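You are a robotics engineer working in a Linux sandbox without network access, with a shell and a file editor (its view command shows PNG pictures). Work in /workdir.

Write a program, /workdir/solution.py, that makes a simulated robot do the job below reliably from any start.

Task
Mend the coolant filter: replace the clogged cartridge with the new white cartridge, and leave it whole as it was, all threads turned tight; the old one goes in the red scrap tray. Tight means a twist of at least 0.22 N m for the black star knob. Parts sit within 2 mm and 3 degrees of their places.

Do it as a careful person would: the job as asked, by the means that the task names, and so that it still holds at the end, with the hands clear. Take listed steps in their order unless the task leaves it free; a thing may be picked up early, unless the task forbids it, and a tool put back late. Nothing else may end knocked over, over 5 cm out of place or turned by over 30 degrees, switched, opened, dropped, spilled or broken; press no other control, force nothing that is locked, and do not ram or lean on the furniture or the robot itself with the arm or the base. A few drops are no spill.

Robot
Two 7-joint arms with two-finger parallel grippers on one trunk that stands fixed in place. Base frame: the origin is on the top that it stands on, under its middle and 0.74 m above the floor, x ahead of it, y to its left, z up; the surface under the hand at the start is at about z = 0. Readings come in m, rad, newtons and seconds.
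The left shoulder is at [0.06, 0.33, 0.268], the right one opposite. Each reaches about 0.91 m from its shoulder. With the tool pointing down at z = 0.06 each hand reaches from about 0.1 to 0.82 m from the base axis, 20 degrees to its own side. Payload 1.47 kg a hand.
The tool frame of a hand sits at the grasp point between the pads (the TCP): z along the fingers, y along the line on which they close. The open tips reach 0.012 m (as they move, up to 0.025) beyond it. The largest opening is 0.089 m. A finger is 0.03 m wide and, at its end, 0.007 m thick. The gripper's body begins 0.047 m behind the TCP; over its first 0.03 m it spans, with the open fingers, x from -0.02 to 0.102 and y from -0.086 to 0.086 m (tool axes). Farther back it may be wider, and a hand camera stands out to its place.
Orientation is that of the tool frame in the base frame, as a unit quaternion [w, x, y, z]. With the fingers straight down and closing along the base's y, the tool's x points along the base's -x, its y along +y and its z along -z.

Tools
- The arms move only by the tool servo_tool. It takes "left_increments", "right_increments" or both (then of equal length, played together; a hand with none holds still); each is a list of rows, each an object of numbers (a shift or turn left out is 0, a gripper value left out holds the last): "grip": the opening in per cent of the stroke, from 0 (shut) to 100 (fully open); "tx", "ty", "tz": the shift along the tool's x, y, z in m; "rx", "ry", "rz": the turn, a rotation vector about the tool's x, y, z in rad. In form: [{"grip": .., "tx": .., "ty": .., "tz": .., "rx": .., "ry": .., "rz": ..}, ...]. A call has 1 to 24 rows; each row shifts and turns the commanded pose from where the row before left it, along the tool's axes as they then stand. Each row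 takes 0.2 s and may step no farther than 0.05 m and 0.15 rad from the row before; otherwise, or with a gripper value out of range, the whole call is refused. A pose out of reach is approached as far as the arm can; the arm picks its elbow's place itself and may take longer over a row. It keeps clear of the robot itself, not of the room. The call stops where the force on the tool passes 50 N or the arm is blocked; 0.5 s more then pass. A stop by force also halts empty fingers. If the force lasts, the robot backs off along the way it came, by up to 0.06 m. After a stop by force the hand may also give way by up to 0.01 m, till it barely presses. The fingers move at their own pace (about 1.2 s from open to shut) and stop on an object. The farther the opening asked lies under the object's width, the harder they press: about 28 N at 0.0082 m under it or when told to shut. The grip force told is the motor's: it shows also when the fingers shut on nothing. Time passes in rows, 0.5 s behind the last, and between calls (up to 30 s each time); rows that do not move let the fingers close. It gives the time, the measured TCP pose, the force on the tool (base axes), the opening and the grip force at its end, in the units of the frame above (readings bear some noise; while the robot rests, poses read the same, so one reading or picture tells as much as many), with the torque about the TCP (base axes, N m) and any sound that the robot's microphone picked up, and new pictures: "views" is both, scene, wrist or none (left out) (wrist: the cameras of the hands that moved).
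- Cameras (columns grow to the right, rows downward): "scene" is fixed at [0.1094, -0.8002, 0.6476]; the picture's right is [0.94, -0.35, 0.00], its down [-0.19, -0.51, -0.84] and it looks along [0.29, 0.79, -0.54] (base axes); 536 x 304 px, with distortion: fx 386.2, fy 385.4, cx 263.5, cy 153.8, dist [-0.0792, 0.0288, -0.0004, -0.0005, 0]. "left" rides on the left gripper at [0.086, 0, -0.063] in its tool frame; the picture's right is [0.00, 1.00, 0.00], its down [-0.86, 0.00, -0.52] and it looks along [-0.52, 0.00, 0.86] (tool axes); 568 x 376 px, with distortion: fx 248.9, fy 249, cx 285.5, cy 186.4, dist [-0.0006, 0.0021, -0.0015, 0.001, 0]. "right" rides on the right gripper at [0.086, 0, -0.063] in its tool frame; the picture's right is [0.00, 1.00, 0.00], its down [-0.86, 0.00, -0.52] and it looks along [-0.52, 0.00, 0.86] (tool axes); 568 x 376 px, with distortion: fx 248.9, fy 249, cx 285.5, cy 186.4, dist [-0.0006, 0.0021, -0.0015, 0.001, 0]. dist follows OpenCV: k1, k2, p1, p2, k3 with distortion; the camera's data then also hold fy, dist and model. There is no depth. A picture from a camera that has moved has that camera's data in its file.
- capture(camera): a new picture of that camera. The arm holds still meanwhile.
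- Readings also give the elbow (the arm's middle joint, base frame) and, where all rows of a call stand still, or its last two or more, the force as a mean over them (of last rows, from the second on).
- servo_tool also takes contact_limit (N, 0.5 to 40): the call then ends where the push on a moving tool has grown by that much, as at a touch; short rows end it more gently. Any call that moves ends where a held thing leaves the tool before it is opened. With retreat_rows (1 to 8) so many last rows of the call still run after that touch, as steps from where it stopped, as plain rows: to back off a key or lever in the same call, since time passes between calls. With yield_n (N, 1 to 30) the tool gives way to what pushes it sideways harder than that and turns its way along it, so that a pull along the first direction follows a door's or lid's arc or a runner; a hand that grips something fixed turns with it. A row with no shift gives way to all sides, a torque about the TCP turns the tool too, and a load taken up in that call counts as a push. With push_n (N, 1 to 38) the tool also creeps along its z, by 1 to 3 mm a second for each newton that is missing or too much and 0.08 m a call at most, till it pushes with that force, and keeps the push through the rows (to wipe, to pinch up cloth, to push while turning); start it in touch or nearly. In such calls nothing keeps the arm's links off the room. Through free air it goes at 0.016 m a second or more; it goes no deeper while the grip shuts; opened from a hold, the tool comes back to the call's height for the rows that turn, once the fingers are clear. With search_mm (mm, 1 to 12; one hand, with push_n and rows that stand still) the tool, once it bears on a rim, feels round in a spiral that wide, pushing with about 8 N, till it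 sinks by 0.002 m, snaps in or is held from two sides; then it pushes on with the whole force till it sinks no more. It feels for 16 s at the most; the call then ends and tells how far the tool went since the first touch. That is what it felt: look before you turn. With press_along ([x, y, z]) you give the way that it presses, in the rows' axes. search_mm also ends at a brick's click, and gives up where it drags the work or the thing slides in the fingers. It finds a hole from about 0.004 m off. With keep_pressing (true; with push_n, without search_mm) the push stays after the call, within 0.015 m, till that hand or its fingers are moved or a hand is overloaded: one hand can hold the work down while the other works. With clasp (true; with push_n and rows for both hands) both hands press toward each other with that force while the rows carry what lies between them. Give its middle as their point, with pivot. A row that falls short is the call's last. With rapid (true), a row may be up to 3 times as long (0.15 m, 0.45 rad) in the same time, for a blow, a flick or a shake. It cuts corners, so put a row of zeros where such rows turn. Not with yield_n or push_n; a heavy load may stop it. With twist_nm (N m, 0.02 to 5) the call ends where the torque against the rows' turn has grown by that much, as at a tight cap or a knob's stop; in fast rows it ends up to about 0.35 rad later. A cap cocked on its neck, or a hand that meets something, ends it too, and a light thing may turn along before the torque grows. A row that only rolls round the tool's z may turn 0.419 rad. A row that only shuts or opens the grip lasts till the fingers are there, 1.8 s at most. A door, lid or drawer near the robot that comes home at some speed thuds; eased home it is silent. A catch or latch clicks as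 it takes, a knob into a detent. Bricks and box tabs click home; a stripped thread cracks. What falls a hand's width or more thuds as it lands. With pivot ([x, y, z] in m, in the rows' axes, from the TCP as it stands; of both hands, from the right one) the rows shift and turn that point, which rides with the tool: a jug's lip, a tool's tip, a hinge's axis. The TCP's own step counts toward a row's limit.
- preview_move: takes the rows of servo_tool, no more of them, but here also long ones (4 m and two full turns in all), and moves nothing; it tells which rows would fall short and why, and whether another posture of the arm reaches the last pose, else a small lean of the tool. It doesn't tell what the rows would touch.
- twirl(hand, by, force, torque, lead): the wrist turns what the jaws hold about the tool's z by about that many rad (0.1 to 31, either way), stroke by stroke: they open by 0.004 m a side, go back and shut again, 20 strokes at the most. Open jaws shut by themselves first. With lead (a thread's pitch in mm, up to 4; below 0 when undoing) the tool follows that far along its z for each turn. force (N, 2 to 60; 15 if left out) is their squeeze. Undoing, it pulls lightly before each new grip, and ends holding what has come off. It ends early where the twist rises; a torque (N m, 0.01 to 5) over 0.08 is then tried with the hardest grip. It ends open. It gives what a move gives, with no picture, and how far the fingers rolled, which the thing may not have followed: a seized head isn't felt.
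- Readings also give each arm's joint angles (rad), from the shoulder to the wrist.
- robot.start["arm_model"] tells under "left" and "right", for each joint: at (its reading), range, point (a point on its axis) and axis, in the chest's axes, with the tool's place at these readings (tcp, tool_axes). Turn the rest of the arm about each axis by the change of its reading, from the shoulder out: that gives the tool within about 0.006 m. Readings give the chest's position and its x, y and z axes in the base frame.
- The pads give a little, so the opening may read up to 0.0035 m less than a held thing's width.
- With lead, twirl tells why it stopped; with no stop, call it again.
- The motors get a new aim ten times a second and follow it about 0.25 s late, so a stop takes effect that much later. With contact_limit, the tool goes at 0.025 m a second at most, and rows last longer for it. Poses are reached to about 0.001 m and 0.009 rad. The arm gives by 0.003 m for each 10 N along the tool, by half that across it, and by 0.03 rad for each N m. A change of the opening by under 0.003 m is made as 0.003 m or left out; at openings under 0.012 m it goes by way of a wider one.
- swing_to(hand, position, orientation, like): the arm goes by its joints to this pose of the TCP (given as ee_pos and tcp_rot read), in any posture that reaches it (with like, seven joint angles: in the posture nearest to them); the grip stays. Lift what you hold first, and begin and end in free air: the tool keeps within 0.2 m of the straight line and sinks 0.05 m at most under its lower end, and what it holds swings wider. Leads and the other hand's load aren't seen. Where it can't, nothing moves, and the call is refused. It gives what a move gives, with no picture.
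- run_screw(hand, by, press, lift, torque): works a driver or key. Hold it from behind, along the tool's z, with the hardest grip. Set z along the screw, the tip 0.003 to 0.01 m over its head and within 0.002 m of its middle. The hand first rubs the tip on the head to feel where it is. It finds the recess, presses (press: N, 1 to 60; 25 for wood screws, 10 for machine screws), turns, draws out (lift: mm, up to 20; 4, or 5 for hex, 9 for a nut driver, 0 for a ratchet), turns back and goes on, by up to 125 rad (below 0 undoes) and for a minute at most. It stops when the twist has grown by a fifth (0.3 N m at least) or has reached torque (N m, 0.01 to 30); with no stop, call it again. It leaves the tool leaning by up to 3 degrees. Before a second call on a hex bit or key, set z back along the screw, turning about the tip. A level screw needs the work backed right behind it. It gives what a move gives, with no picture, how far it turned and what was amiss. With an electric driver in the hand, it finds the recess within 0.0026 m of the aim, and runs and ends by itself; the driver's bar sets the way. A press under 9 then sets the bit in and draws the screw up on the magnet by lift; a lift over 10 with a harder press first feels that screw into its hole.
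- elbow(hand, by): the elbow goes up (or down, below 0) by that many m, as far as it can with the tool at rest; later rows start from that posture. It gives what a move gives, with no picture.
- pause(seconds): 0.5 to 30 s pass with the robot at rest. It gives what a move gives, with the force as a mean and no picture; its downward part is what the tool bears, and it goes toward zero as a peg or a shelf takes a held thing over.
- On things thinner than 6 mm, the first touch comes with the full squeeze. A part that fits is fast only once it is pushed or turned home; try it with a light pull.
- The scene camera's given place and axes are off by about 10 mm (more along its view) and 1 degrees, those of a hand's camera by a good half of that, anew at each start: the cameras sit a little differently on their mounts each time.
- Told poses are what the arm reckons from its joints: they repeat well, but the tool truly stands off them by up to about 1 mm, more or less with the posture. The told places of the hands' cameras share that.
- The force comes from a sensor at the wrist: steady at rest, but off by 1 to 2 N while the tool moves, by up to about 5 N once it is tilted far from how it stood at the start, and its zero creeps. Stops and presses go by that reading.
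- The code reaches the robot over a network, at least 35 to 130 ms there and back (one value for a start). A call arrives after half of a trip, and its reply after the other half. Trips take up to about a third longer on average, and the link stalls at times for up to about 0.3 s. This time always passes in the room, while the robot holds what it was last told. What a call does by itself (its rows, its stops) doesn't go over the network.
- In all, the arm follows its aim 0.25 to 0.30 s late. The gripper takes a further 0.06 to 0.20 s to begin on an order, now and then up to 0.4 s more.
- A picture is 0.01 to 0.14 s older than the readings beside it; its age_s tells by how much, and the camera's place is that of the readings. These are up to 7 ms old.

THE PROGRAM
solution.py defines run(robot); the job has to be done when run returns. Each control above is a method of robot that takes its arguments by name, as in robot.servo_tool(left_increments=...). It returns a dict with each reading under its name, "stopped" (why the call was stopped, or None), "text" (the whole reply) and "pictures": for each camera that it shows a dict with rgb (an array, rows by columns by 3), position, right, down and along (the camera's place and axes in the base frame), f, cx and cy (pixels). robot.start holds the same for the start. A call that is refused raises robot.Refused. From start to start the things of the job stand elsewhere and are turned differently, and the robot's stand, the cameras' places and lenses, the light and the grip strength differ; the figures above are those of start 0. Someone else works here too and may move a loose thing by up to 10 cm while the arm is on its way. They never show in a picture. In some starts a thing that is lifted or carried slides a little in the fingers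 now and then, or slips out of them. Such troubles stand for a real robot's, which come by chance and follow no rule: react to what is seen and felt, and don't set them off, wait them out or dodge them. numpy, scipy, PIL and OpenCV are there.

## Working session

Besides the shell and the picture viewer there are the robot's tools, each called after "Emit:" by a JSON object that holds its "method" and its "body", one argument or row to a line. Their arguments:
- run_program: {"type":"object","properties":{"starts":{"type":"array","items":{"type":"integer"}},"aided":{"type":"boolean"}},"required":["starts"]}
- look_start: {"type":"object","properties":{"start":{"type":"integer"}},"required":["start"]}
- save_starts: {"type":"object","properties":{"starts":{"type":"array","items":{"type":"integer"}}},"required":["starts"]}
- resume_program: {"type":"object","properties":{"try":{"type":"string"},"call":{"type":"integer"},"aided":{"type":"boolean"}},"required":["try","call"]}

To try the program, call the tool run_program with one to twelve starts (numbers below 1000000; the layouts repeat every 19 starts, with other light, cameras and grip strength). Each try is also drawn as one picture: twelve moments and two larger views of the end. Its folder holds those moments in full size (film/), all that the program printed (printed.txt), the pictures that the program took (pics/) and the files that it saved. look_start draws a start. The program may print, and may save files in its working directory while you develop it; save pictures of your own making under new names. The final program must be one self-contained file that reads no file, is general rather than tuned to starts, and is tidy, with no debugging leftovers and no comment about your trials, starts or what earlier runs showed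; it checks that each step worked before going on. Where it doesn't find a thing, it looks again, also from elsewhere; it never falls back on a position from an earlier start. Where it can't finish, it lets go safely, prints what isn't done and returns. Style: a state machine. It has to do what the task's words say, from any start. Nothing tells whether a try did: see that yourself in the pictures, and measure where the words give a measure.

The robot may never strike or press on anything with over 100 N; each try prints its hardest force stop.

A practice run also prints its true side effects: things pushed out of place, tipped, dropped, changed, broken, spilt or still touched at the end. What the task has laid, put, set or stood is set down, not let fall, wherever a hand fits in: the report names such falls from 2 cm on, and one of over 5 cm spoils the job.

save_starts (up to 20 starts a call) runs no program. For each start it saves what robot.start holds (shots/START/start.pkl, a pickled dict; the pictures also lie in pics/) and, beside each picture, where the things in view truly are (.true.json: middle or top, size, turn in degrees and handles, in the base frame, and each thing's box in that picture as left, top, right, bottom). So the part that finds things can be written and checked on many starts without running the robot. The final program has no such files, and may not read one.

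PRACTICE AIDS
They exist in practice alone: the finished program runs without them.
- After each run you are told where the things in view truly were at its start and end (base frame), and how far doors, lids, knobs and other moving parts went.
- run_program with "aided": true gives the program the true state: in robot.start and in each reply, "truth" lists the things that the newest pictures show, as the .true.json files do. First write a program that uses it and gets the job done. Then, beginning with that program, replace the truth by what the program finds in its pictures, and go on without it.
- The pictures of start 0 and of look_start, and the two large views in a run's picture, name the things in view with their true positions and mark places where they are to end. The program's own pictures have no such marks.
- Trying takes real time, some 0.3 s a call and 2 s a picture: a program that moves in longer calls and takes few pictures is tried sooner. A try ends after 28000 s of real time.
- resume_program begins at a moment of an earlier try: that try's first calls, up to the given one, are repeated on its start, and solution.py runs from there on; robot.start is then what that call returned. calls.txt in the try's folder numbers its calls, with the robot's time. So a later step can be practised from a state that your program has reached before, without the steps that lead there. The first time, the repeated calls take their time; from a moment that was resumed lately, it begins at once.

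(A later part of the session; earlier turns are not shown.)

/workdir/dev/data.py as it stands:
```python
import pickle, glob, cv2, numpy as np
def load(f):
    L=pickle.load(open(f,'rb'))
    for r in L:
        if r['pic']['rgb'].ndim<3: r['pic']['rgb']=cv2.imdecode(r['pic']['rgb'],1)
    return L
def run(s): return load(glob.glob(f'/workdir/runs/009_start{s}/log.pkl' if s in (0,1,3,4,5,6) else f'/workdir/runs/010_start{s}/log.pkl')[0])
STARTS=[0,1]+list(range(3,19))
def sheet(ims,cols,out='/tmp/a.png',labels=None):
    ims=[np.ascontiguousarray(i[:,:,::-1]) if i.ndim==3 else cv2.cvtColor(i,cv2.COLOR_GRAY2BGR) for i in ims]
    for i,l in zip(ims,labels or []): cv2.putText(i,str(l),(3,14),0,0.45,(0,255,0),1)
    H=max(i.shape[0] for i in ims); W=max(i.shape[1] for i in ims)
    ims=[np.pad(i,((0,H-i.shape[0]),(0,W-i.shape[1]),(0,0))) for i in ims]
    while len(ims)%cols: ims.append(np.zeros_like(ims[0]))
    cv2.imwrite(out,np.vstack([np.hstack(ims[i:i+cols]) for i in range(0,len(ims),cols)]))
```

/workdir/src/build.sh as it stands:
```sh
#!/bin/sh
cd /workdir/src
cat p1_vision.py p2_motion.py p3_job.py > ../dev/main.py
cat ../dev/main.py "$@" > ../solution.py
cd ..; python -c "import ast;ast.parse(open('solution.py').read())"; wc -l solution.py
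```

```bash
cd /workdir; cat src/p2_motion.py
```

```text
# ---------------------------------------------------------------------------- stances and the arm
#
# A stance is an array (x, y, z, yaw, pitch) for the TCP. The fingers close along a level line; with
# pitch 0 they point down, and a pitch over 0 leans the wrist toward the yaw, with the camera on top.

SHOULDER = np.array([0.06, -0.33])
STROKE = 0.089
PITCH_RANGE = (-0.5, 1.13)
YAW, PITCH = 3, 4


def attitudes(stances):
    return Rotation.from_euler('ZY', stances[..., YAW:] + [0, math.pi]).as_matrix()


def pose_of(stance):
    return Pose(stance[:3], attitudes(stance))


def free_yaw(place):
    """The yaw at which the last joint stands in the middle of its range."""
    return math.atan2(place[1] - SHOULDER[1], place[0] - SHOULDER[0]) - math.pi


def stance_at(point, yaw, pitch=0.0):
    return np.array([*point, free_yaw(point) + wrap(yaw - free_yaw(point)), pitch])


def stance_with(point, local, yaw, pitch):
    """The stance that brings a point of the tool frame to a point of the base frame."""
    return stance_at(point - attitudes(np.array([0, 0, 0, yaw, pitch])) @ local, yaw, pitch)


def raised(stance, by):
    return stance + [0, 0, by, 0, 0]


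def at_height(stance, z):
    return raised(stance, z - stance[2])


def line(start, goal, step=0.03):
    change = goal - start
    count = math.ceil(max(np.linalg.norm(change[:3]) / step, np.linalg.norm(change[YAW:]) / 0.12, 1))
    return np.linspace(start, goal, count + 1)[1:]


def arc(start, goal, bow):
    """A path round the shoulder, bowed outward by that much half way."""
    ends = [np.array([apart(s, SHOULDER), free_yaw(s), *s[2:]]) for s in (start, goal)]
    change = ends[1] - ends[0]
    length = math.hypot(change[0], change[1] * max(ends[0][0], ends[1][0])) + math.pi * abs(bow)
    count = math.ceil(max(length / 0.035, np.linalg.norm(change[YAW:]) / 0.12, 1))
    path = np.linspace(*ends, count + 1)[1:]
    reach = path[:, 0] + bow * np.sin(np.linspace(0, math.pi, count + 1)[1:])
    path[:, :2] = SHOULDER - reach[:, None] * np.c_[np.cos(path[:, 1]), np.sin(path[:, 1])]
    return path


def strain(stance):
    """A cost that grows as the wrist nears the ends of its reach or of its last joint."""
    reach = apart(pose_of(stance).outer(-0.27 * UP), SHOULDER)
    roll = free_yaw(stance) - stance[YAW]
    return 15 * max(0.18 - reach, reach - 0.6, 0) + 3 * max(abs(roll) - 2.5, 0) + 0.03 * abs(roll + 2.0)


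def hand_spheres(opening):
    """The hand and the wrist as spheres (x, y, z, radius) in the tool frame."""
    tip, side = fingertip(opening), opening / 2
    finger = np.array([[-0.009, side + 0.003, tip - 0.006, 0.006], [0.009, side + 0.003, tip - 0.006, 0.006],
                       [-0.007, side + 0.005, tip - 0.022, 0.009], [0.007, side + 0.005, tip - 0.022, 0.009],
                       [0, side + 0.01, tip - 0.045, 0.017], [0, side + 0.019, tip - 0.075, 0.024]])
    body = [[0, 0, -0.092, 0.045], [0, 0, -0.14, 0.047], [0, 0, -0.19, 0.05], [0, 0, -0.24, 0.055], [0, 0, -0.3, 0.09],
            [0.05, 0, -0.095, 0.03], [0.08, 0, -0.07, 0.028]]
    return np.vstack([finger, finger * [1, -1, 1, 1], body])


class Arm:
    """One arm. It reckons the commanded pose from its own rows and keeps it near the measured one."""

    def __init__(self, robot, side):
        self.robot, self.side = robot, side
        self.load = None
        self.aim = Pose([0, 0, 0])
        self.note(robot.start, 1.0)

    def note(self, reply, trust):
        self.reply = reply
        w, x, y, z = reply[f'{self.side}_tcp_rot']
        self.tool = Pose(reply[f'{self.side}_ee_pos'], Rotation.from_quat([x, y, z, w]).as_matrix())
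        self.width = reply[f'{self.side}_width']
        self.joints = reply[f'{self.side}_joint angles']
        self.aim = self.aim.nudged(trust * self.aim.twist_to(self.tool))
        if self.load and (self.width < 0.5 * self.load or 'left the tool' in str(reply.get('stopped'))):
            self.load, self.aim = None, self.tool
            raise Setback('it slipped out of the fingers')
        return reply

    @property
    def stance(self):
        across = self.aim.R[:, 1]
        near = free_yaw(self.aim.p) - self.joints[6]
        yaw = near + wrap(math.atan2(-across[0], across[1]) - near)
        return np.array([*self.aim.p, yaw, math.atan2(-self.aim.axis @ toward(yaw), -self.aim.axis[2])])

    def rows(self, stances):
        poses = [self.aim] + [pose_of(stance) for stance in stances]
        steps = [Pose([0, 0, 0]).twist_to(a.inverse() @ b) for a, b in zip(poses, poses[1:])]
        return [dict(zip(('tx', 'ty', 'tz', 'rx', 'ry', 'rz'), map(float, step))) for step in steps]

    def servo(self, rows, **options):
        return self.robot.servo_tool(**{f'{self.side}_increments': rows}, **options)

    def reaches(self, stances):
        picks = np.unique(np.linspace(0, len(stances) - 1, 24).round().astype(int))
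        reply = self.robot.preview_move(**{f'{self.side}_increments': self.rows(stances[picks])})
        return 'every row is in reach' in reply['text']

    def follow(self, stances, **options):
        """Moves through the stances. Tells whether a touch ended the move."""
        for first in range(0, len(stances), 24):
            chunk = stances[first:first + 24]
            reply = self.servo(self.rows(chunk), **options)
            self.aim = pose_of(chunk[-1])
            short = np.linalg.norm(reply[f'{self.side}_ee_pos'] - self.aim.p) > 0.005
            self.note(reply, 1.0 if reply['stopped'] or short else 0.25)
            if reply['stopped'] and 'contact_limit' in options:
                return True
            if reply['stopped']:
                raise Setback(reply['stopped'])
            if short:
                raise OutOfReach('the arm fell short')
        return False

    def go(self, goal, step=0.03):
        self.follow(line(self.stance, goal, step))

    def feel(self, goal, limit, step=0.004):
        return self.follow(line(self.stance, goal, step), contact_limit=limit)

    def rest(self, **options):
        return self.note(self.servo([{}], **options), 0.0)

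    def open(self, opening=STROKE):
        self.load = None
        self.note(self.servo([{'grip': min(100.0, 100 * opening / STROKE)}]), 0.1)

    def shut(self):
        self.note(self.servo([{'grip': 0}]), 0.1)

    def twirl(self, **options):
        return self.note(self.robot.twirl(hand=self.side, **options), 1.0)['stopped']

    def feel_for_hole(self):
        self.note(self.servo([{}] * 3, push_n=6, search_mm=4), 1.0)

    def swing(self, stance, like):
        x, y, z, w = map(float, Rotation.from_matrix(attitudes(stance)).as_quat())
        self.note(self.robot.swing_to(hand=self.side, position=stance[:3].tolist(), orientation=[w, x, y, z], like=like), 1.0)

    def raise_elbow(self):
        if abs(self.joints[2]) > 0.45:
            self.note(self.robot.elbow(hand=self.side, by=0.3), 0.5)


# ---------------------------------------------------------------------------- the bench

CELL = 0.005
GRID = level_grid([-0.14, -0.8], [0.8, 0.5], CELL)
TALL, LOW = 0.28, 0.06

# The robot's own stand, as upright columns (x, y, radius, bottom, top): arm bases, camera post, its bracket and pole.
STAND = np.array(
    [[0.06, y, 0.07, 0.0, 0.32] for y in (-0.33, 0.33)] + [[0, 0, 0.05, 0.0, 0.045], [0, 0, 0.03, 0.0, 0.11]]
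    + [[x, 0, 0.03, 0.075, 0.11] for x in (-0.08, -0.04, 0.02, 0.04)] + [[0.055, y, 0.015, 0.075, 0.11] for y in (-0.015, 0.015)]
    + [[-0.25 * (z - 0.08), 0, 0.03, z, z + 0.04] for z in np.arange(0.1, 0.7, 0.04)])


def disc(diameter):
    size = round(diameter / CELL) | 1
    return cv2.getStructuringElement(cv2.MORPH_ELLIPSE, (size, size))


def distance_to(mask):
    return cv2.distanceTransform((~mask).astype(np.uint8), cv2.DIST_L2, cv2.DIST_MASK_PRECISE) * CELL


def lookup(chart, points):
    index = np.clip(np.round((points[..., :2] - GRID[0, 0, :2]) / CELL).astype(int), 0, np.array(chart.shape) - 1)
    return chart[index[..., 0], index[..., 1]]


def gap(sideways, upward):
    """The signed distance to an upright body, from the distances to its side and to its top or bottom."""
    return np.hypot(np.maximum(sideways, 0), np.maximum(upward, 0)) + np.minimum(np.maximum(sideways, upward), 0)


class Bench:
    """What stands where: a chart of the bench from the survey, and the filter, the tray and the parts on it."""

    def __init__(self, parts):
        self.parts = parts
        self.rod = self.tray = None
        self.blocked = []

    def chart(self, views):
        """Whatever no view shows as bare bench is in the way: wide things count as tall, others as low."""
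        bare = np.any([view.shows_bare(GRID) for view in views], 0)
        _, labels, stats, _ = cv2.connectedComponentsWithStats(bare.astype(np.uint8), connectivity=4)
        covered = labels != 1 + stats[1:, cv2.CC_STAT_AREA].argmax()
        self.to_covered = distance_to(covered)
        covered &= (GRID[..., 0] > 0.12) & (self.to_known(GRID) > 0.025)
        wide = cv2.morphologyEx(covered.astype(np.uint8), cv2.MORPH_OPEN, disc(0.17))
        tall = covered & (cv2.dilate(wide, disc(0.09)) > 0)
        self.to_tall = distance_to(tall) - distance_to(~tall)
        self.to_low = distance_to(cv2.morphologyEx(covered.astype(np.uint8), cv2.MORPH_OPEN, disc(0.025)) > 0)

    def in_tray(self, points, margin=0.0):
        return np.all(np.abs(self.tray.inner(points)[..., :2]) < TRAY_SIZE / 2 - margin, -1)

    def columns(self, skip=None):
        """All known things as columns, but for one part; to skip a part on the rod leaves out the whole stack."""
        columns = list(STAND) + [[*place[:2], 0.03, 0.0, LOW] for place in self.blocked]
        if self.rod is not None:
            columns += [[*self.rod[:2], 0.07, 0.0, 0.012], [*self.rod[:2], 0.055, 0.0, BASE_TOP + 0.003]]
            if skip is None or skip.place != 'rod':
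                columns.append([*self.rod[:2], 0.03, 0.0, KNOB_TOP])
        if self.tray is not None:
            rim = CIRCLE[:, :2] / np.abs(CIRCLE[:, :2]).max(1, keepdims=True) * TRAY_SIZE / 2
            columns += [[x, y, 0.006, 0.0, TRAY_RIM] for x, y, _ in self.tray.outer(np.c_[rim, np.zeros(len(rim))])]
        for part in self.parts:
            if part is not skip and part.place in ('bench', 'tray'):
                points, middle = part.pose.outer(part.shape.points), part.shape.middle(part.pose)
                columns.append([*middle[:2], np.linalg.norm((points - middle)[:, :2], axis=1).max(), 0.0, points[:, 2].max()])
        return np.array(columns)

    def to_known(self, points):
        """The distance, seen from above, to the nearest known thing."""
        nearest = np.min([np.hypot(points[..., 0] - x, points[..., 1] - y) - r for x, y, r, _, _ in self.columns()], 0)
        return nearest if self.tray is None else np.where(self.in_tray(points), 0.0, nearest)

    def clearance(self, stances, spheres, columns, floor=-1.0):
        """How near spheres that ride on the tool come to anything, over all the stances."""
        middles = stances[:, None, :3] + np.einsum('nij,kj->nki', attitudes(stances), spheres[:, :3])
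        x, y, z = np.moveaxis(middles[..., None], -2, 0)
        across = np.hypot(x - columns[:, 0], y - columns[:, 1]) - columns[:, 2]
        gaps = [gap(across, np.maximum(columns[:, 3] - z, z - columns[:, 4])).min(-1), middles[..., 2] - floor,
                gap(lookup(self.to_tall, middles), middles[..., 2] - TALL), gap(lookup(self.to_low, middles), middles[..., 2] - LOW)]
        return (np.min(gaps, 0) - spheres[:, 3]).min()

    def floor_for(self, part):
        """A function that gives the height on which the part would rest at a place, or None if it can't be there."""
        taken = [(column[:2], column[2]) for column in STAND if column[3] == 0] + [(self.rod, 0.04)]
        taken += [(other.shape.middle(other.pose), other.shape.radius + 0.005) for other in self.parts
                  if other is not part and other.place in ('bench', 'tray')]
        taken += [(place, 0.015) for place in part.missed_at if sum(apart(place, other) < 0.015 for other in part.missed_at) > 1]

        def floor_at(place):
            if lookup(self.to_tall, place) < -0.02 or any(apart(place, middle) < radius for middle, radius in taken):
                return None
            return TRAY_FLOOR if self.tray is not None and self.in_tray(place) else 0.0
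        return floor_at

    def free_spots(self, count):
        """Places to set a part down, as (cost, place): bare all round, in easy reach and near the filter."""
        places = GRID[::4, ::4].reshape(-1, 3)
        room = np.minimum(lookup(self.to_covered, places), self.to_known(places))
        reach = np.linalg.norm(places[:, :2] - SHOULDER, axis=1)
        cost = 12 * np.maximum(0.11 - room, 0) + 8 * np.maximum(np.abs(reach - 0.41) - 0.14, 0)
        cost += 0.5 * np.linalg.norm((places - self.rod)[:, :2], axis=1) + 100 * ((room < 0.05) | (places[:, 0] < 0.18))
        spots = []
        for _ in range(count):
            spots.append((cost.min(), places[cost.argmin()]))
            cost[np.linalg.norm(places - spots[-1][1], axis=1) < 0.07] = np.inf
        return spots
```

```bash
cd /workdir; cat src/p3_job.py
```

```text
# ---------------------------------------------------------------------------- the job

HOME = np.array([0.27, -0.1, 0.38, 0.0, 0.0])
HOME_JOINTS = [0.85, -0.5, 0.0, 2.0, 0.0, 1.5, -2.3]
LEFT_PARKING = np.array([0.3, 0.55, 0.4, 1.3])
STATIONS = [HOME[:3], np.array([0.33, -0.4, 0.38]), np.array([0.27, 0.12, 0.38])]
HOVER = 0.05
SPARE = 0.026
MARGIN = 0.015
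FOUND = 0.6
PATIENCE = 10


class Job:
    """The state machine. Each state does one thing, checks it and returns the next state, or raises Setback."""

    def __init__(self, robot):
        self.robot = robot
        self.arm, self.left = Arm(robot, 'right'), Arm(robot, 'left')
        self.camera = Camera(self.arm.tool.inverse() @ picture_pose(robot.start['pictures']['right']))
        self.knob = Part('star knob', KNOB, 0.131)
        self.housing = Part('housing', HOUSING, BASE_TOP)
        self.retainer = Part('retainer', RETAINER, 0.101)
        self.old = Part('clogged cartridge', CARTRIDGE, BASE_TOP)
        self.new = Part('new cartridge', CARTRIDGE, BASE_TOP, 'lost')
        self.bench = Bench([self.knob, self.housing, self.retainer, self.old, self.new])
        self.steps = [(self.knob, 'bench'), (self.housing, 'bench'), (self.retainer, 'bench'), (self.old, 'tray'),
                      (self.new, 'rod'), (self.retainer, 'rod'), (self.housing, 'rod'), (self.knob, 'rod')]
        self.overview, self.closeups = [], []
        self.ready = False
        self.tries = 0
        self.grip = self.hold = None

    @property
    def part(self):
        return self.steps[0][0]

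    @property
    def goal(self):
        return self.steps[0][1]

    def run(self):
        state = self.prepare
        while state is not None:
            try:
                state = state()
            except (Setback, self.robot.Refused) as trouble:
                print(f'{self.part.name if self.ready else "survey"}: {trouble}')
                state = self.again(self.reset_posture if isinstance(trouble, OutOfReach) else self.recover)

    def again(self, state):
        self.tries += 1
        return state if self.tries <= PATIENCE else self.give_up

    # ------------------------------------------------------------------------ getting to know the bench

    def prepare(self):
        start = self.left.stance
        self.left.go(at_height(start, max(start[2], LEFT_PARKING[2])))
        self.left.go(np.r_[LEFT_PARKING[:3], start[YAW] + wrap(LEFT_PARKING[YAW] - start[YAW]), 0.0])
        self.go_home()
        self.arm.open()
        return self.survey

    def survey(self):
        self.overview, finds = [], []
        self.bench.rod = self.bench.tray = None
        for station in STATIONS:
            views = []
            for roll, pitch in ((-2.3, 0.35), (-0.75, 0.35), (0.85, 0.35), (2.0, 0.0)):
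                self.arm.follow(arc(self.arm.stance, stance_at(station, free_yaw(station) - roll, pitch), 0.0))
                views.append(self.look())
            self.arm.raise_elbow()
            if self.camera.grey is None:
                self.camera.balance(views)
            self.overview += views
            self.bench.chart(self.overview)
            finds += [find(replace(HOUSING, marks=[]), view, station, 0.35, self.base_at, (0,), 6) for view in views]
            ranked, self.bench.tray = agreed(HOUSING, finds, 0.05), find_tray(self.overview, HOME, 0.5)
            if ranked and ranked[0][0] > 1.0 and self.bench.tray is not None:
                self.bench.rod = ranked[0][1].p * [1, 1, 0]
                self.bench.chart(self.overview)
                return self.calibrate
        raise Setback('the filter or the tray is not in sight')

    def base_at(self, place):
        return BASE_TOP if lookup(self.bench.to_tall, place) > -0.02 else None

    def calibrate(self):
        """Looks at the knob's insert from all round, to measure both the camera's mount and the rod's place."""
        top, self.closeups = self.bench.rod + KNOB_TOP * UP, []
        for roll, ahead, side, height in ((1.3, 0.0, 0.0, 0.11), (1.3, 0.0, 0.0, 0.04), (-0.4, 0.03, 0.05, 0.04), (-0.4, 0.03, -0.05, 0.04),
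                                          (-2.0, 0.03, -0.05, 0.04), (-2.0, 0.03, 0.05, 0.04), (-2.0, 0.0, 0.0, 0.11), (-2.0, 0.0, 0.0, 0.035)):
            self.travel(self.clear_above(stance_with(top, [ahead, side, height], free_yaw(top) - roll - 0.1 * self.tries, 0.0)))
            self.closeups.append(self.look())
        rings = [(view, brass_ring(view, top)) for view in self.closeups + self.overview]
        top = self.camera.calibrate([(view, ring) for view, ring in rings if ring is not None], top)
        if top is None:
            raise Setback('the views of the knob do not agree')
        self.bench.rod = top * [1, 1, 0]
        return self.take_stock

    def take_stock(self):
        for part in self.bench.parts:
            part.pose = Pose(self.bench.rod + part.seat * UP)
        self.bench.tray = find_tray(self.overview, self.bench.tray.p, 0.2) or self.bench.tray
        self.bench.chart(self.overview)
        views = self.overview + self.closeups
        ranked = self.standing_out(self.new, [self.sightings(self.new, view, HOME, 0.45, (0,), 8) for view in views], views)
        if ranked and ranked[0][0] > FOUND:
            self.new.place, self.new.pose = 'bench', ranked[0][1]
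            self.bench.chart(self.overview)
        self.ready, self.tries = True, 0
        return self.locate

    # ------------------------------------------------------------------------ taking a part

    def locate(self):
        """Looks at the part from just above its grasp, until it is seen where the hand is about to take it."""
        part = self.part
        if part.place == 'lost':
            return self.search
        for _ in range(4):
            self.hover_over(part)
            before, pose = part.pose, self.spot(part, self.look())
            if pose is None:
                part.missed_at.append(part.shape.middle(before))
                part.place, part.yaw = 'lost', part.yaw + 2.0
                raise Setback('it is not where it was expected')
            part.pose = pose
            if np.linalg.norm(pose.p - before.p) < 0.008 and pose.axis @ before.axis > 0.97:
                return self.grasp
        raise Setback('it does not stay in one place')

    def search(self):
        """Looks for the part from all round its last place, and then from farther off."""
        part = self.part
        self.arm.open()
        last = part.shape.middle(part.pose) * [1, 1, 0]
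        views, finds, ranked = [], [], []
        for station, span in [(last + 0.24 * UP, 0.25)] + [(station, 0.35) for station in STATIONS]:
            for roll in (-2.1, 0.0, 2.1):
                stance = self.clear_above(stance_at(station, free_yaw(station) - roll, 0.35))
                if self.arm.reaches(np.vstack(self.route(stance))):
                    self.travel(stance)
                    views.append(self.look())
                    finds.append(self.sightings(part, views[-1], station, span, part.shape.rests, 5))
            ranked = self.standing_out(part, finds, views)
            if ranked and ranked[0][0] > 2 * FOUND:
                break
        if ranked and ranked[0][0] > FOUND:
            part.place, part.pose = 'bench', ranked[0][1]
        else:
            self.travel(self.clear_above(stance_at(self.bench.rod + 0.2 * UP, free_yaw(self.bench.rod) + 2.0)))
            pose = self.on_rod(part, self.look())
            if pose is None:
                raise Setback('it is nowhere in sight')
            part.place, part.pose = 'rod', pose
        return self.locate

    def grasp(self):
        part = self.part
        self.reach_round(part)
        if part.place != 'rod':
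            share, pose = fit(part.shape, part.pose, [self.look()], sliding(part.shape, part.pose), shown=0.3)
            if share < 0.4 or apart(part.shape.middle(pose), part.shape.middle(part.pose)) > 0.005:
                raise Setback('it is no longer between the fingers')
            part.pose = pose
        self.pinch(part)
        return self.unscrew if part is self.knob and part.place == 'rod' else self.lift

    def unscrew(self):
        for _ in range(7):
            stop = self.arm.twirl(by=-31, lead=-PITCH_MM)
            if stop and 'come off' in stop:
                return self.lift
            if stop:
                raise Setback(stop)
        raise Setback('it does not come off its thread')

    def lift(self):
        part, start = self.part, self.arm.stance
        on_rod = part.place == 'rod'
        part.place, self.arm.load = 'hand', self.arm.width
        if on_rod:
            part.seat_yaw = part.yaw
            self.arm.go(raised(start, ROD_TIP + MARGIN - (self.arm.tool @ self.grip).p[2]), 0.02)
        else:
            way_out = self.way_out(start)
            if way_out.any():
                self.arm.go(raised(start, 0.004))
                self.arm.go(raised(start, 0.004) + way_out, 0.01)
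            self.arm.go(raised(start, HOVER) + way_out, 0.02)
        self.arm.raise_elbow()
        if self.goal == 'tray':
            return self.discard
        return self.insert if self.goal == 'rod' and self.held_square() else self.set_down

    # ------------------------------------------------------------------------ putting it where it belongs

    def set_down(self):
        """Stands the part on a free spot, as upright as the wrist allows."""
        part = self.part
        standing, lying = self.landing_pitches()
        pitch = np.clip(standing, *PITCH_RANGE)
        if abs(pitch - standing) > 0.55:
            pitch = np.clip(lying, *PITCH_RANGE)
        self.lower(self.hover_with(part, self.bench.free_spots(3 if abs(pitch) < 0.3 else 10), pitch))
        pose = self.spot(part, self.look())
        if pose is None:
            part.place = 'lost'
            raise Setback('it is not where it was set down')
        part.pose = pose
        if self.goal == 'bench' and pose.tilt < 0.2:
            return self.advance
        return self.again(self.locate)

    def discard(self):
        part, bench = self.part, self.bench
        pitch = np.clip(min(self.landing_pitches(), key=abs), *PITCH_RANGE)
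        for _ in range(4):
            stance = self.hover_with(part, [(0.0, bench.tray.p + TRAY_FLOOR * UP)], pitch, 0.12)
            before, bench.tray = bench.tray, self.look_for_tray()
            if apart(before.p, bench.tray.p) < 0.02:
                break
        else:
            raise Setback('the tray does not stay in one place')
        self.lower(stance)
        pose = self.spot(part, self.look())
        self.travel(self.clear_above(raised(self.arm.stance, 0.1)))
        bench.tray = self.look_for_tray()
        part.pose = pose or part.pose
        if pose is None or not bench.in_tray(part.shape.middle(pose), 0.015):
            raise Setback('it is not in the tray')
        part.place = 'tray'
        return self.advance

    def insert(self):
        """Lowers the part over the rod, and feels for the way on where it catches."""
        part, rod = self.part, self.bench.rod
        stance = self.hover_with(part, [(0.0, rod + (KNOB_TOP + MARGIN + 0.005) * UP)], 0.0, 0.0, part.seat_yaw)
        if not self.regauge() or not self.held_square():
            return self.set_down
        self.arm.go(stance_with(rod + (ROD_TIP + 0.007) * UP, self.grip.p, stance[YAW], 0.0), 0.01)
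        seated = stance_with(rod + part.seat * UP, self.grip.p, stance[YAW], 0.0)
        if not self.arm.feel(raised(seated, -0.006), 3):
            raise Setback('it met nothing on the rod')
        for _ in range(1 if part is self.knob else 3):
            if self.height_over_seat() > 0.0015:
                self.arm.feel_for_hole()
                self.regauge()
        if self.height_over_seat() > (0.013 if part is self.knob else 0.003):
            raise Setback('it does not go down the rod')
        part.place, part.pose, self.arm.load = 'rod', Pose(rod + part.seat * UP), None
        return self.tighten if part is self.knob else self.check_seat

    def check_seat(self):
        part = self.part
        self.let_go()
        pose = self.on_rod(part, self.look())
        if pose is None or pose.p[2] > part.seat + 0.0025:
            raise Setback('it does not sit in its place')
        return self.advance

    def tighten(self):
        for _ in range(5):
            if self.arm.twirl(by=31, lead=PITCH_MM, torque=TIGHT):
                break
        self.let_go()
        self.arm.raise_elbow()
        return self.check_knob

    def check_knob(self):
        """Sees that the knob is down on the housing, then takes it anew and feels that it stands up to a twist."""
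        knob = self.knob
        knob.yaw = None
        self.hover_over(knob)
        pose = self.on_rod(knob, self.look())
        if pose is None or pose.p[2] > knob.seat + 0.003:
            raise Setback('it is not down on the housing')
        knob.pose = Pose(self.bench.rod + knob.seat * UP, pose.R)
        self.reach_round(knob)
        self.pinch(knob)
        if 'rose to the torque' not in str(self.arm.twirl(by=1.0, lead=PITCH_MM, torque=PROOF)):
            return self.again(self.tighten)
        self.let_go()
        return self.advance

    def advance(self):
        self.steps.pop(0)
        self.tries = 0
        return self.locate if self.steps else self.finish

    def finish(self):
        self.arm.go(at_height(self.arm.stance, HOME[2]))
        print('Done: the new cartridge is in, the knob is tight and the clogged cartridge is in the tray.')

    # ------------------------------------------------------------------------ when a step fails

    def recover(self):
        """Gets the hand into free air, and works out where the part has to be taken up again."""
        part = self.part
        if not self.ready:
            return self.prepare
        if part.place == 'hand' and self.arm.load is None:
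            part.pose = self.arm.tool @ self.grip
            part.place = 'lost'
            if apart(part.pose.p, self.bench.rod) < 0.01:
                part.place, part.pose = 'rod', Pose(self.bench.rod + part.seat * UP)
        elif part.place != 'hand' and self.hold and 0.005 < self.arm.width < self.hold.width + 0.01:
            self.arm.open(self.hold.width + SPARE)
        self.rise()
        return self.set_down if part.place == 'hand' else self.locate

    def reset_posture(self):
        state = self.recover()
        self.go_home()
        return state

    def give_up(self):
        """Sets down what the hand holds, gets clear and tells what is left to do."""
        for act in (self.put_aside, self.arm.open, self.rise):
            try:
                act()
            except (Setback, self.robot.Refused) as trouble:
                print(f'While letting go: {trouble}')
        places = {'bench': 'off the filter', 'tray': 'into the tray', 'rod': 'onto the filter'}
        print('Not done: ' + ', '.join(f'{part.name} {places[goal]}' for part, goal in self.steps) + ', knob tightened.')

    def put_aside(self):
        if self.arm.load:
            try:
                self.rise()
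                self.set_down()
            finally:
                if self.arm.load:
                    self.arm.feel(at_height(self.arm.stance, 0.0), 3)

    # ------------------------------------------------------------------------ seeing

    def look(self):
        picture = self.arm.rest(views='wrist')['pictures']['right']
        tool = Pose(self.arm.tool.p, picture_pose(picture).R @ self.camera.told.R.T)
        return View(self.camera, picture, tool, self.arm.width)

    def look_for_tray(self):
        tray = find_tray([self.look()], self.bench.tray.p, 0.25)
        if tray is None:
            self.travel(self.clear_above(at_height(self.arm.stance, HOME[2]) + [0, 0, 0, 0, 0.35]))
            tray = find_tray([self.look()], self.bench.tray.p, 0.4)
        if tray is None:
            raise Setback('the tray is not in sight')
        return tray

    def sightings(self, part, view, around, span, rests, count):
        found = find(part.shape, view, around[:3], span, self.bench.floor_for(part), rests, count)
        if part.shape is CARTRIDGE:
            found = [(share, pose) for share, pose in found if is_clogged(view, pose) in (None, part is self.old)]
        return found

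    @staticmethod
    def standing_out(part, finds, views):
        """Ranks the finds: the lower, the more the views show bare bench in their place."""
        def solid(pose):
            points = pose.outer(part.shape.points)
            return 1 - sum(view.shows_bare(points).sum() for view in views) / max(1, sum(view.shows(points).sum() for view in views))

        return best_first((score * solid(pose), pose) for score, pose in agreed(part.shape, finds, 0.012))

    def spot(self, part, view):
        """The part's pose in a close view, at or near its last place, or None."""
        if part.place == 'rod':
            return self.on_rod(part, view)
        share, pose = fit(part.shape, part.pose, [view], sliding(part.shape, part.pose))
        if apart(pose.p, part.pose.p) < 0.004:
            share += 0.08
        others = self.sightings(part, view, part.shape.middle(part.pose), 0.15, part.shape.rests, 3)
        share, pose = best_first([(share, pose)] + others)[0]
        return pose if share > FOUND else None

    def on_rod(self, part, view):
        """The part's pose if it is on the rod, seated or higher up, or None."""
        shape = part.shape if part.shape.star else replace(part.shape, marks=[])
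        guesses = [Pose(self.bench.rod + (part.seat + up) * UP, turn(UP * spin))
                   for up in (0.0, 0.004, 0.008, 0.012) for spin in (np.arange(3) * LOBE / 3 if shape.star else [0.0])]
        shifts = [0.0002 * view.tool.R[:, 0], 0.0005 * view.tool.R[:, 1], 0.004 * UP]
        share, pose = best_first(fit(shape, guess, [view], about(guess.p, guess, shifts, [0.3 * UP])) for guess in guesses)[0]
        return pose if share > 0.5 else None

    def regauge(self):
        """Measures anew how the part sits in the fingers, in which it may have slid. Tells whether it was seen there."""
        view, shape = self.look(), self.part.shape
        guess, axes = view.tool @ self.grip, view.tool.R.T
        if not shape.star:
            shape = replace(shape, marks=[])
        freedom = about(guess.outer(UP * self.hold.height), guess, axes * [[0.0003], [0.0007], [0.004]], axes * [[0.005], [0.02], [0.2]])
        share, pose = best_first(fit(shape, guess.nudged(np.r_[slide * axes[2], 0, 0, 0]), [view], freedom, (8, 5, 3, 2, 2), 0.3)
                                 for slide in (0.0, 0.005))[0]
        if share > 0.4:
            self.grip = view.tool.inverse() @ pose
        return share > 0.4

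    def held_square(self):
        return self.hold is self.part.shape.standing and self.grip.tilt > math.pi - 0.06

    def landing_pitches(self):
        """The pitches at which the held part would stand upright and would lie level."""
        skew = 0.0 if self.held_square() else math.atan2(-self.grip.axis[0], -self.grip.axis[2])
        return -skew, math.copysign(math.pi / 2, skew) - skew

    def height_over_seat(self):
        return (self.arm.tool @ self.grip).p[2] - self.part.seat

    # ------------------------------------------------------------------------ moving

    def body(self, opening):
        """The hand and what it holds, as spheres in the tool frame."""
        if not self.arm.load:
            return hand_spheres(opening)
        points = self.grip.outer(self.part.shape.points[::5])
        return np.vstack([hand_spheres(opening), np.c_[points, np.full(len(points), 0.002)]])

    def clear_above(self, stance):
        body, columns = self.body(self.arm.width), self.bench.columns()
        while stance[2] < HOME[2] and self.bench.clearance(stance[None], body, columns) < MARGIN:
            stance = raised(stance, 0.01)
        return stance

    def route(self, goal):
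        """Legs that lead to a stance: up, over at the lowest height that is clear, and down."""
        start = self.arm.stance
        if apart(start, goal) < 0.02 and np.linalg.norm((goal - start)[YAW:]) < 0.4:
            return [line(start, goal, 0.02)]
        body, columns = self.body(self.arm.width), self.bench.columns()
        ways = []
        for z in np.arange(max(start[2], goal[2]), max(start[2], goal[2], 0.42) + 0.01, 0.02):
            for bow in (0.0, -0.05, 0.05):
                over = arc(at_height(start, z), at_height(goal, z), bow)
                room = self.bench.clearance(np.vstack([at_height(start, z), over]), body, columns, floor=0.08)
                ways.append((min(room, MARGIN), over))
            if best_first(ways)[0][0] == MARGIN:
                break
        over = best_first(ways)[0][1]
        return [line(start, at_height(start, over[0, 2])), over, line(over[-1], goal)]

    def travel(self, goal):
        legs = self.route(goal)
        for leg in legs:
            if len(legs) == 1 or np.abs(leg[-1] - self.arm.stance).max() > 0.003:
                self.arm.follow(leg)
                if leg[-1, 2] > 0.12:
                    self.arm.raise_elbow()

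    def hover(self, options, opening, height):
        """Takes the best of (cost, stance) that is clear and in reach, and goes to that height above it."""
        body, columns = self.body(opening), self.bench.columns(self.part)
        scored, failed = [], []
        for cost, stance in options:
            room = self.bench.clearance(line(raised(stance, 0.14), stance, 0.02), body, columns)
            if room > -0.03:
                scored.append((-cost - strain(stance) - 50 * max(MARGIN - room, 0), stance))
        for _, stance in best_first(scored):
            if len(failed) < 25 and all(np.linalg.norm((stance - other) * [8, 8, 0, 1, 2]) > 0.45 for other in failed):
                if self.arm.reaches(np.vstack(self.route(raised(stance, height)) + [stance])):
                    self.travel(raised(stance, height))
                    return stance
                failed.append(stance)
        raise OutOfReach('there is no clear way to the place')

    def yaw_cost(self, yaw, wanted):
        return 0.0 if wanted is None else 0.15 * min(abs(wrap(yaw - wanted)), 1.5)

    def grasps(self, part):
        """The ways to take a part as it rests, as (cost, stance). They cost more the more the part must be regrasped."""
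        shape, pose, hold = part.shape, part.pose, part.shape.hold(part.pose)
        pitches = (0.0, -0.26, 0.26, PITCH_RANGE[0], 0.5, 0.8, PITCH_RANGE[1])
        if hold is shape.lying:
            yaws = math.atan2(pose.axis[1], pose.axis[0]) + np.array([0, math.pi])
        elif hold is shape.standing and shape.star:
            yaws = math.atan2(pose.R[1, 0], pose.R[0, 0]) + np.arange(10) * LOBE / 2
        else:
            yaws = (part.yaw or 0.0) + ANGLES[::3]
        if hold is shape.standing:
            pitches = pitches[:1] if part.place == 'rod' else pitches[:4]
        point = pose.outer(UP * hold.height)
        floor = pose.outer(shape.points)[:, 2].min()
        options = []
        for pitch in pitches:
            sink = 0.015 * abs(math.sin(pitch)) + 0.01 * math.cos(pitch)
            lack = max(0.0, 1 - (point[2] - floor - hold.ledge - 0.002) / sink)
            local = [-0.015 * lack * np.sign(pitch), 0, fingertip(hold.width) - 0.01 * (1 - lack)]
            for yaw in yaws:
                skew = wrap(math.atan2(pose.axis @ toward(yaw), pose.axis[2]) - pitch)
                left = 0.0 if self.goal == 'tray' else abs(skew + np.clip(-skew, *PITCH_RANGE))
                cost = left + 0.5 * lack + 0.15 * abs(pitch) + 0.4 * (hold is shape.standing and pitch != 0)
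                options.append((cost + self.yaw_cost(yaw, part.yaw), stance_with(point, local, yaw, pitch)))
        return options

    def hover_over(self, part):
        self.hold = part.shape.hold(part.pose)
        opening = min(self.hold.width + SPARE, STROKE)
        if abs(self.arm.width - opening) > 0.004:
            self.arm.open(opening)
        stance = self.hover(self.grasps(part), opening, HOVER)
        part.yaw = stance[YAW]
        return stance

    def hover_with(self, part, spots, pitch, height=HOVER, yaw=None):
        """Carries the part to above one of the (cost, place) spots. Gives the stance at which it would touch."""
        R = attitudes(np.array([0, 0, 0, 0, pitch]))
        corners = np.array([[x, 0, fingertip(self.arm.width)] for x in (-0.015, 0.015)])
        lowest = (np.vstack([self.grip.outer(part.shape.points), corners]) @ R[2]).min()
        middle = part.shape.middle(self.grip)
        options = [(cost + self.yaw_cost(option, yaw), stance_with(place + (middle @ R[2] - lowest) * UP, middle, option, pitch))
                   for cost, place in spots for option in (yaw or 0.0) + ANGLES[::3]]
        stance = self.hover(options, self.hold.width + SPARE, height)
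        part.yaw = stance[YAW]
        return stance

    def reach_round(self, part):
        if self.arm.feel(self.hover_over(part), 5, 0.005):
            raise Setback('the fingers met something on the way down')

    def pinch(self, part):
        self.arm.shut()
        if not -0.005 < self.arm.width - self.hold.width < 0.005:
            part.yaw += 2.0
            raise Setback('the fingers did not close on it as they should')
        self.grip = self.arm.tool.inverse() @ part.pose
        self.grip.p[1] -= self.grip.outer(UP * self.hold.height)[1]

    def way_out(self, start):
        """The shift that a part needs, if any, to come out from under something before it is lifted."""
        body, columns = self.body(self.arm.width), self.bench.columns()
        shifts = [np.zeros(5)] + [np.r_[0.025 * spoke, 0, 0] for spoke in CIRCLE[::5]]
        rooms = [self.bench.clearance(line(raised(start, 0.03) + shift, raised(start, 0.12) + shift, 0.015), body, columns)
                 for shift in shifts]
        return shifts[0] if rooms[0] > 0.003 else shifts[int(np.argmax(rooms))]

    def lower(self, stance):
        """Lowers the part until it rests, and lets go."""
        part = self.part
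        self.arm.go(raised(stance, HOVER))
        touched = self.arm.feel(raised(stance, -0.012), 3, 0.003)
        if not touched or self.arm.tool.p[2] > stance[2] + 0.018:
            self.bench.blocked.append(part.shape.middle(self.arm.tool @ self.grip))
            raise Setback('it did not come to rest where it should')
        pose = self.arm.tool @ self.grip
        rest = min(np.radians(part.shape.rests), key=lambda tilt: abs(tilt - pose.tilt))
        middle = part.shape.middle(pose)
        heading = math.atan2(pose.axis[1], pose.axis[0]) if rest else math.atan2(pose.R[1, 0], pose.R[0, 0])
        part.place, part.pose = 'bench', part.shape.resting(middle, self.bench.floor_for(part)(middle) or 0.0, rest, heading)
        self.let_go()

    def let_go(self):
        self.arm.open(self.hold.width + SPARE)
        self.arm.go(raised(self.arm.stance, HOVER), 0.02)

    def rise(self):
        start = self.arm.stance
        self.arm.feel(at_height(start, max(start[2], 0.25)), 10, 0.005)

    def go_home(self):
        start = self.arm.stance
        self.arm.go(at_height(start, max(start[2], HOME[2] + 0.05 * bool(self.arm.load))))
        self.arm.swing(raised(HOME, 0.05 * bool(self.arm.load)), HOME_JOINTS)


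def run(robot):
    Job(robot).run()
```

```bash
cd /workdir; cat src/dbg.py; cat src/x_drop.py; cat dev/rl.py; cat /tmp/sub.py; ls runs | tail -30
```

```text
# ---- dev only
import pickle, builtins, traceback, time
LOG = open('full.txt', 'w')
def print(*a):
    builtins.print(*a, file=LOG, flush=True)
    if not str(a[0]).startswith(' '): builtins.print(*a)
NAMES = {'star knob': 'black star knob', 'housing': 'blue filter housing', 'retainer': 'yellow retainer', 'clogged cartridge': 'clogged cartridge', 'new cartridge': 'white cartridge'}
SHOTS = []
np.set_printoptions(precision=4, suppress=True, linewidth=200)
def mm(x): return (np.asarray(x) * 1e3).round(1).tolist()
class Dev(Job):
    def __init__(s, robot):
        super().__init__(robot); s.state = ''; s.T = {}
        for n in 'prepare survey calibrate take_stock locate search grasp unscrew lift set_down discard insert check_seat tighten check_knob finish recover reset_posture give_up'.split():
            setattr(s, n, s.traced(n, getattr(s, n)))
    def traced(s, n, f):
        def g():
            s.state = n; t0 = time.process_time()
            try: return f()
            finally: print(' %-11s %-17s t %5.0f cpu %4.1f' % (n, s.part.name if s.steps else '', s.arm.reply['t'], time.process_time() - t0), s.arm.stance.round(3), 'w', s.arm.width, 'j', np.round(s.arm.joints, 1).tolist())
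        return g
    def look(s):
        v = super().look(); truth = s.arm.reply.get('truth', [])
        s.T.update({t['name']: t for t in truth}); s.seen = [t['name'] for t in truth]
        pic = dict(v.picture); pic['rgb'] = cv2.imencode('.png', pic['rgb'])[1]
        SHOTS.append(dict(state=s.state, part=s.part.name, pic=pic, tool=(v.tool.p, v.tool.R), opening=v.opening, truth=truth, t=s.arm.reply['t'],
                          pose=None if s.part.pose is None else (s.part.pose.p, s.part.pose.R), grip=None if s.grip is None else (s.grip.p, s.grip.R)))
        return v
    def err(s, part, pose):
        t = s.T.get(NAMES[part.name])
        if pose is None: return 'NONE' + ('' if t is None else ' true %s tilt %s' % (t['centre'], t['tilt']))
        out = '%s tilt %.1f' % (part.shape.middle(pose).round(3), math.degrees(pose.tilt))
        return out if t is None else out + ' err %s true tilt %s%s' % (mm(part.shape.middle(pose) - t['centre']), t['tilt'], '' if t['name'] in s.seen else ' UNSEEN')
    def spot(s, part, view):
        p = super().spot(part, view)
        if part.place != 'rod': print('    spot #%d' % (len(SHOTS) - 1), s.err(part, p), '' if p is None else 'share %.2f' % fit(part.shape, p, [view], sliding(part.shape, p), (2, 2))[0])
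        return p
    def on_rod(s, part, view):
        p = super().on_rod(part, view); print('    on_rod #%d' % (len(SHOTS) - 1), s.err(part, p), '' if p is None else 'over seat %.1f' % ((p.p[2] - part.seat) * 1e3)); return p
    def regauge(s):
        g = s.grip; ok = super().regauge()
        print('    regauge #%d' % (len(SHOTS) - 1), ok, 'slide', mm(s.grip.p - g.p), s.err(s.part, s.arm.tool @ s.grip), 'over seat %.1f' % (s.height_over_seat() * 1e3)); return ok
    def height_over_seat(s):
        h = super().height_over_seat(); print('      gap %.1f' % (h * 1e3), 'foot off', mm(((s.arm.tool @ s.grip).p - s.bench.rod)[:2])); return h
    def look_for_tray(s):
        p = super().look_for_tray(); t = s.T.get('red scrap tray'); print('    tray #%d' % (len(SHOTS) - 1), p.p, t and t['centre']); return p
    def take_stock(s):
        r = super().take_stock(); k = s.T.get('black star knob'); t = s.T.get('red scrap tray'); s.seen = list(s.T)
        print('    rod', s.bench.rod, k and mm(s.bench.rod[:2] - k['centre'][:2]), 'mount', s.camera.told.twist_to(s.camera.mount), 'tray', s.bench.tray.p, t and t['centre'], 'new', s.new.place, s.err(s.new, s.new.pose))
        return r
    def standing_out(s, part, finds, views):
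        r = Job.standing_out(part, finds, views); print('    ranked', [('%.2f' % q, part.shape.middle(p).round(3).tolist(), round(math.degrees(p.tilt))) for q, p in r[:1] + [e for e in r if apart(e[1].p, r[0][1].p) > .03][:2]]); return r
    def hover(s, options, opening, height):
        st = super().hover(options, opening, height)
        print('      hover', st.round(3), 'room %.0f' % (1e3 * s.bench.clearance(line(raised(st, 0.14), st, 0.02), s.body(opening), s.bench.columns(s.part)))); return st
_reaches = Arm.reaches
def reaches(s, stances):
    picks = np.unique(np.linspace(0, len(stances) - 1, 24).round().astype(int))
    text = s.robot.preview_move(**{f'{s.side}_increments': s.rows(stances[picks])})['text']
    ok = 'every row is in reach' in text
    if not ok: print('      no reach', stances[-1].round(2), text[-200:].replace('\n', ' '))
    return ok
Arm.reaches = reaches
_twirl = Arm.twirl
def twirl(s, **k):
    r = _twirl(s, **k); print('      twirl', s.tool.p, s.reply['fingers rolled'], r); return r
Arm.twirl = twirl
_rest = Arm.rest
def rest(s, **k):
    r = _rest(s, **k)
    if not k: print('      torque', r['right_wrist_torque'])
    return r
Arm.rest = rest
def run(robot):
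    job = (Trial if 'Trial' in globals() else Dev)(robot)
    try: job.run()
    except Exception: print('CRASH', traceback.format_exc())
    finally:
        c = job.camera
        pickle.dump(dict(shots=SHOTS, told=(c.told.p, c.told.R), mount=(c.mount.p, c.mount.R), grey=c.grey, rod=job.bench.rod), open('log.pkl', 'wb'))

HAZARD = 0.014
class Trial(Dev):
    def __init__(s, robot):
        super().__init__(robot)
        rng = np.random.default_rng(int(robot.start['pictures']['right']['rgb'].astype(np.int64).sum()))
        arm = s.arm; plain = arm.follow; s.drops = 0
        def follow(stances, **options):
            if arm.load and not options and s.drops < 7 and s.tries < 4:
                hits = np.nonzero(rng.random(len(stances)) < HAZARD)[0]
                if len(hits):
                    k = hits[0]; lo = max(0, k - 18)
                    if lo: plain(stances[:lo])
                    part = stances[lo:k + 3]; rows = arm.rows(part)
                    rows[k - lo]['grip'] = min(100.0, 100 * (arm.width + 0.008) / STROKE)
                    arm.servo(rows); arm.aim = pose_of(part[-1]); s.drops += 1
                    print('  DROP', s.part.name, s.state, stances[k].round(3))
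                    load = arm.load; arm.load = None
                    arm.note(s.robot.pause(seconds=1.0), 1.0); arm.load = load
                    arm.shut()
                    print('  DROP failed: still held')
                    if len(stances) > k + 3: return plain(stances[k + 3:])
                    return False
            return plain(stances, **options)
        arm.follow = follow
"""load a dev run's log as views"""
from main import *
import pickle
from data import sheet
np.set_printoptions(precision=4,suppress=True,linewidth=170)
def load(run):
    L=pickle.load(open(f'/workdir/runs/{run}/log.pkl','rb'))
    cam=Camera(Pose(*L['told'])); cam.mount=Pose(*L['mount']); cam.grey=L['grey']
    V=[]
    for s in L['shots']:
        pic=dict(s['pic']); pic['rgb']=cv2.imdecode(pic['rgb'],1)
        v=View(cam,pic,Pose(*s['tool']),s['opening']); v.shot=s; V.append(v)
    return L,cam,V
def draw(v,items=()):
    im=v.picture['rgb'].copy()
    for shape,pose,col in items:
        for tone,pts,n in outline(shape,pose,v):
            for u in v.project(pts): cv2.circle(im,(int(round(u[0])),int(round(u[1]))),0,col,-1)
    return im
def sub(f,a,b,n=1):
    f='/workdir/src/'+f
    s=open(f).read(); assert s.count(a)>=1,(f,a); open(f,'w').write(s.replace(a,b) if n==0 else s.replace(a,b,n))
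V,M,J='p1_vision.py','p2_motion.py','p3_job.py'
017_start11
017_start3
018_start13
018_start18
018_start2
018_start4
019_start21
019_start22
019_start23
019_start25
019_start26
019_start27
019_start28
019_start30
019_start31
019_start32
019_start33
019_start37
020_start30
020_start38
020_start39
020_start40
020_start41
020_start43
020_start44
020_start45
020_start47
020_start53
020_start54
020_start55
```

```bash
cd /workdir; cp -r src /tmp/src_before_rework; src/build.sh; cp solution.py /tmp/solution_v1.py
```

```text
1389 solution.py
```

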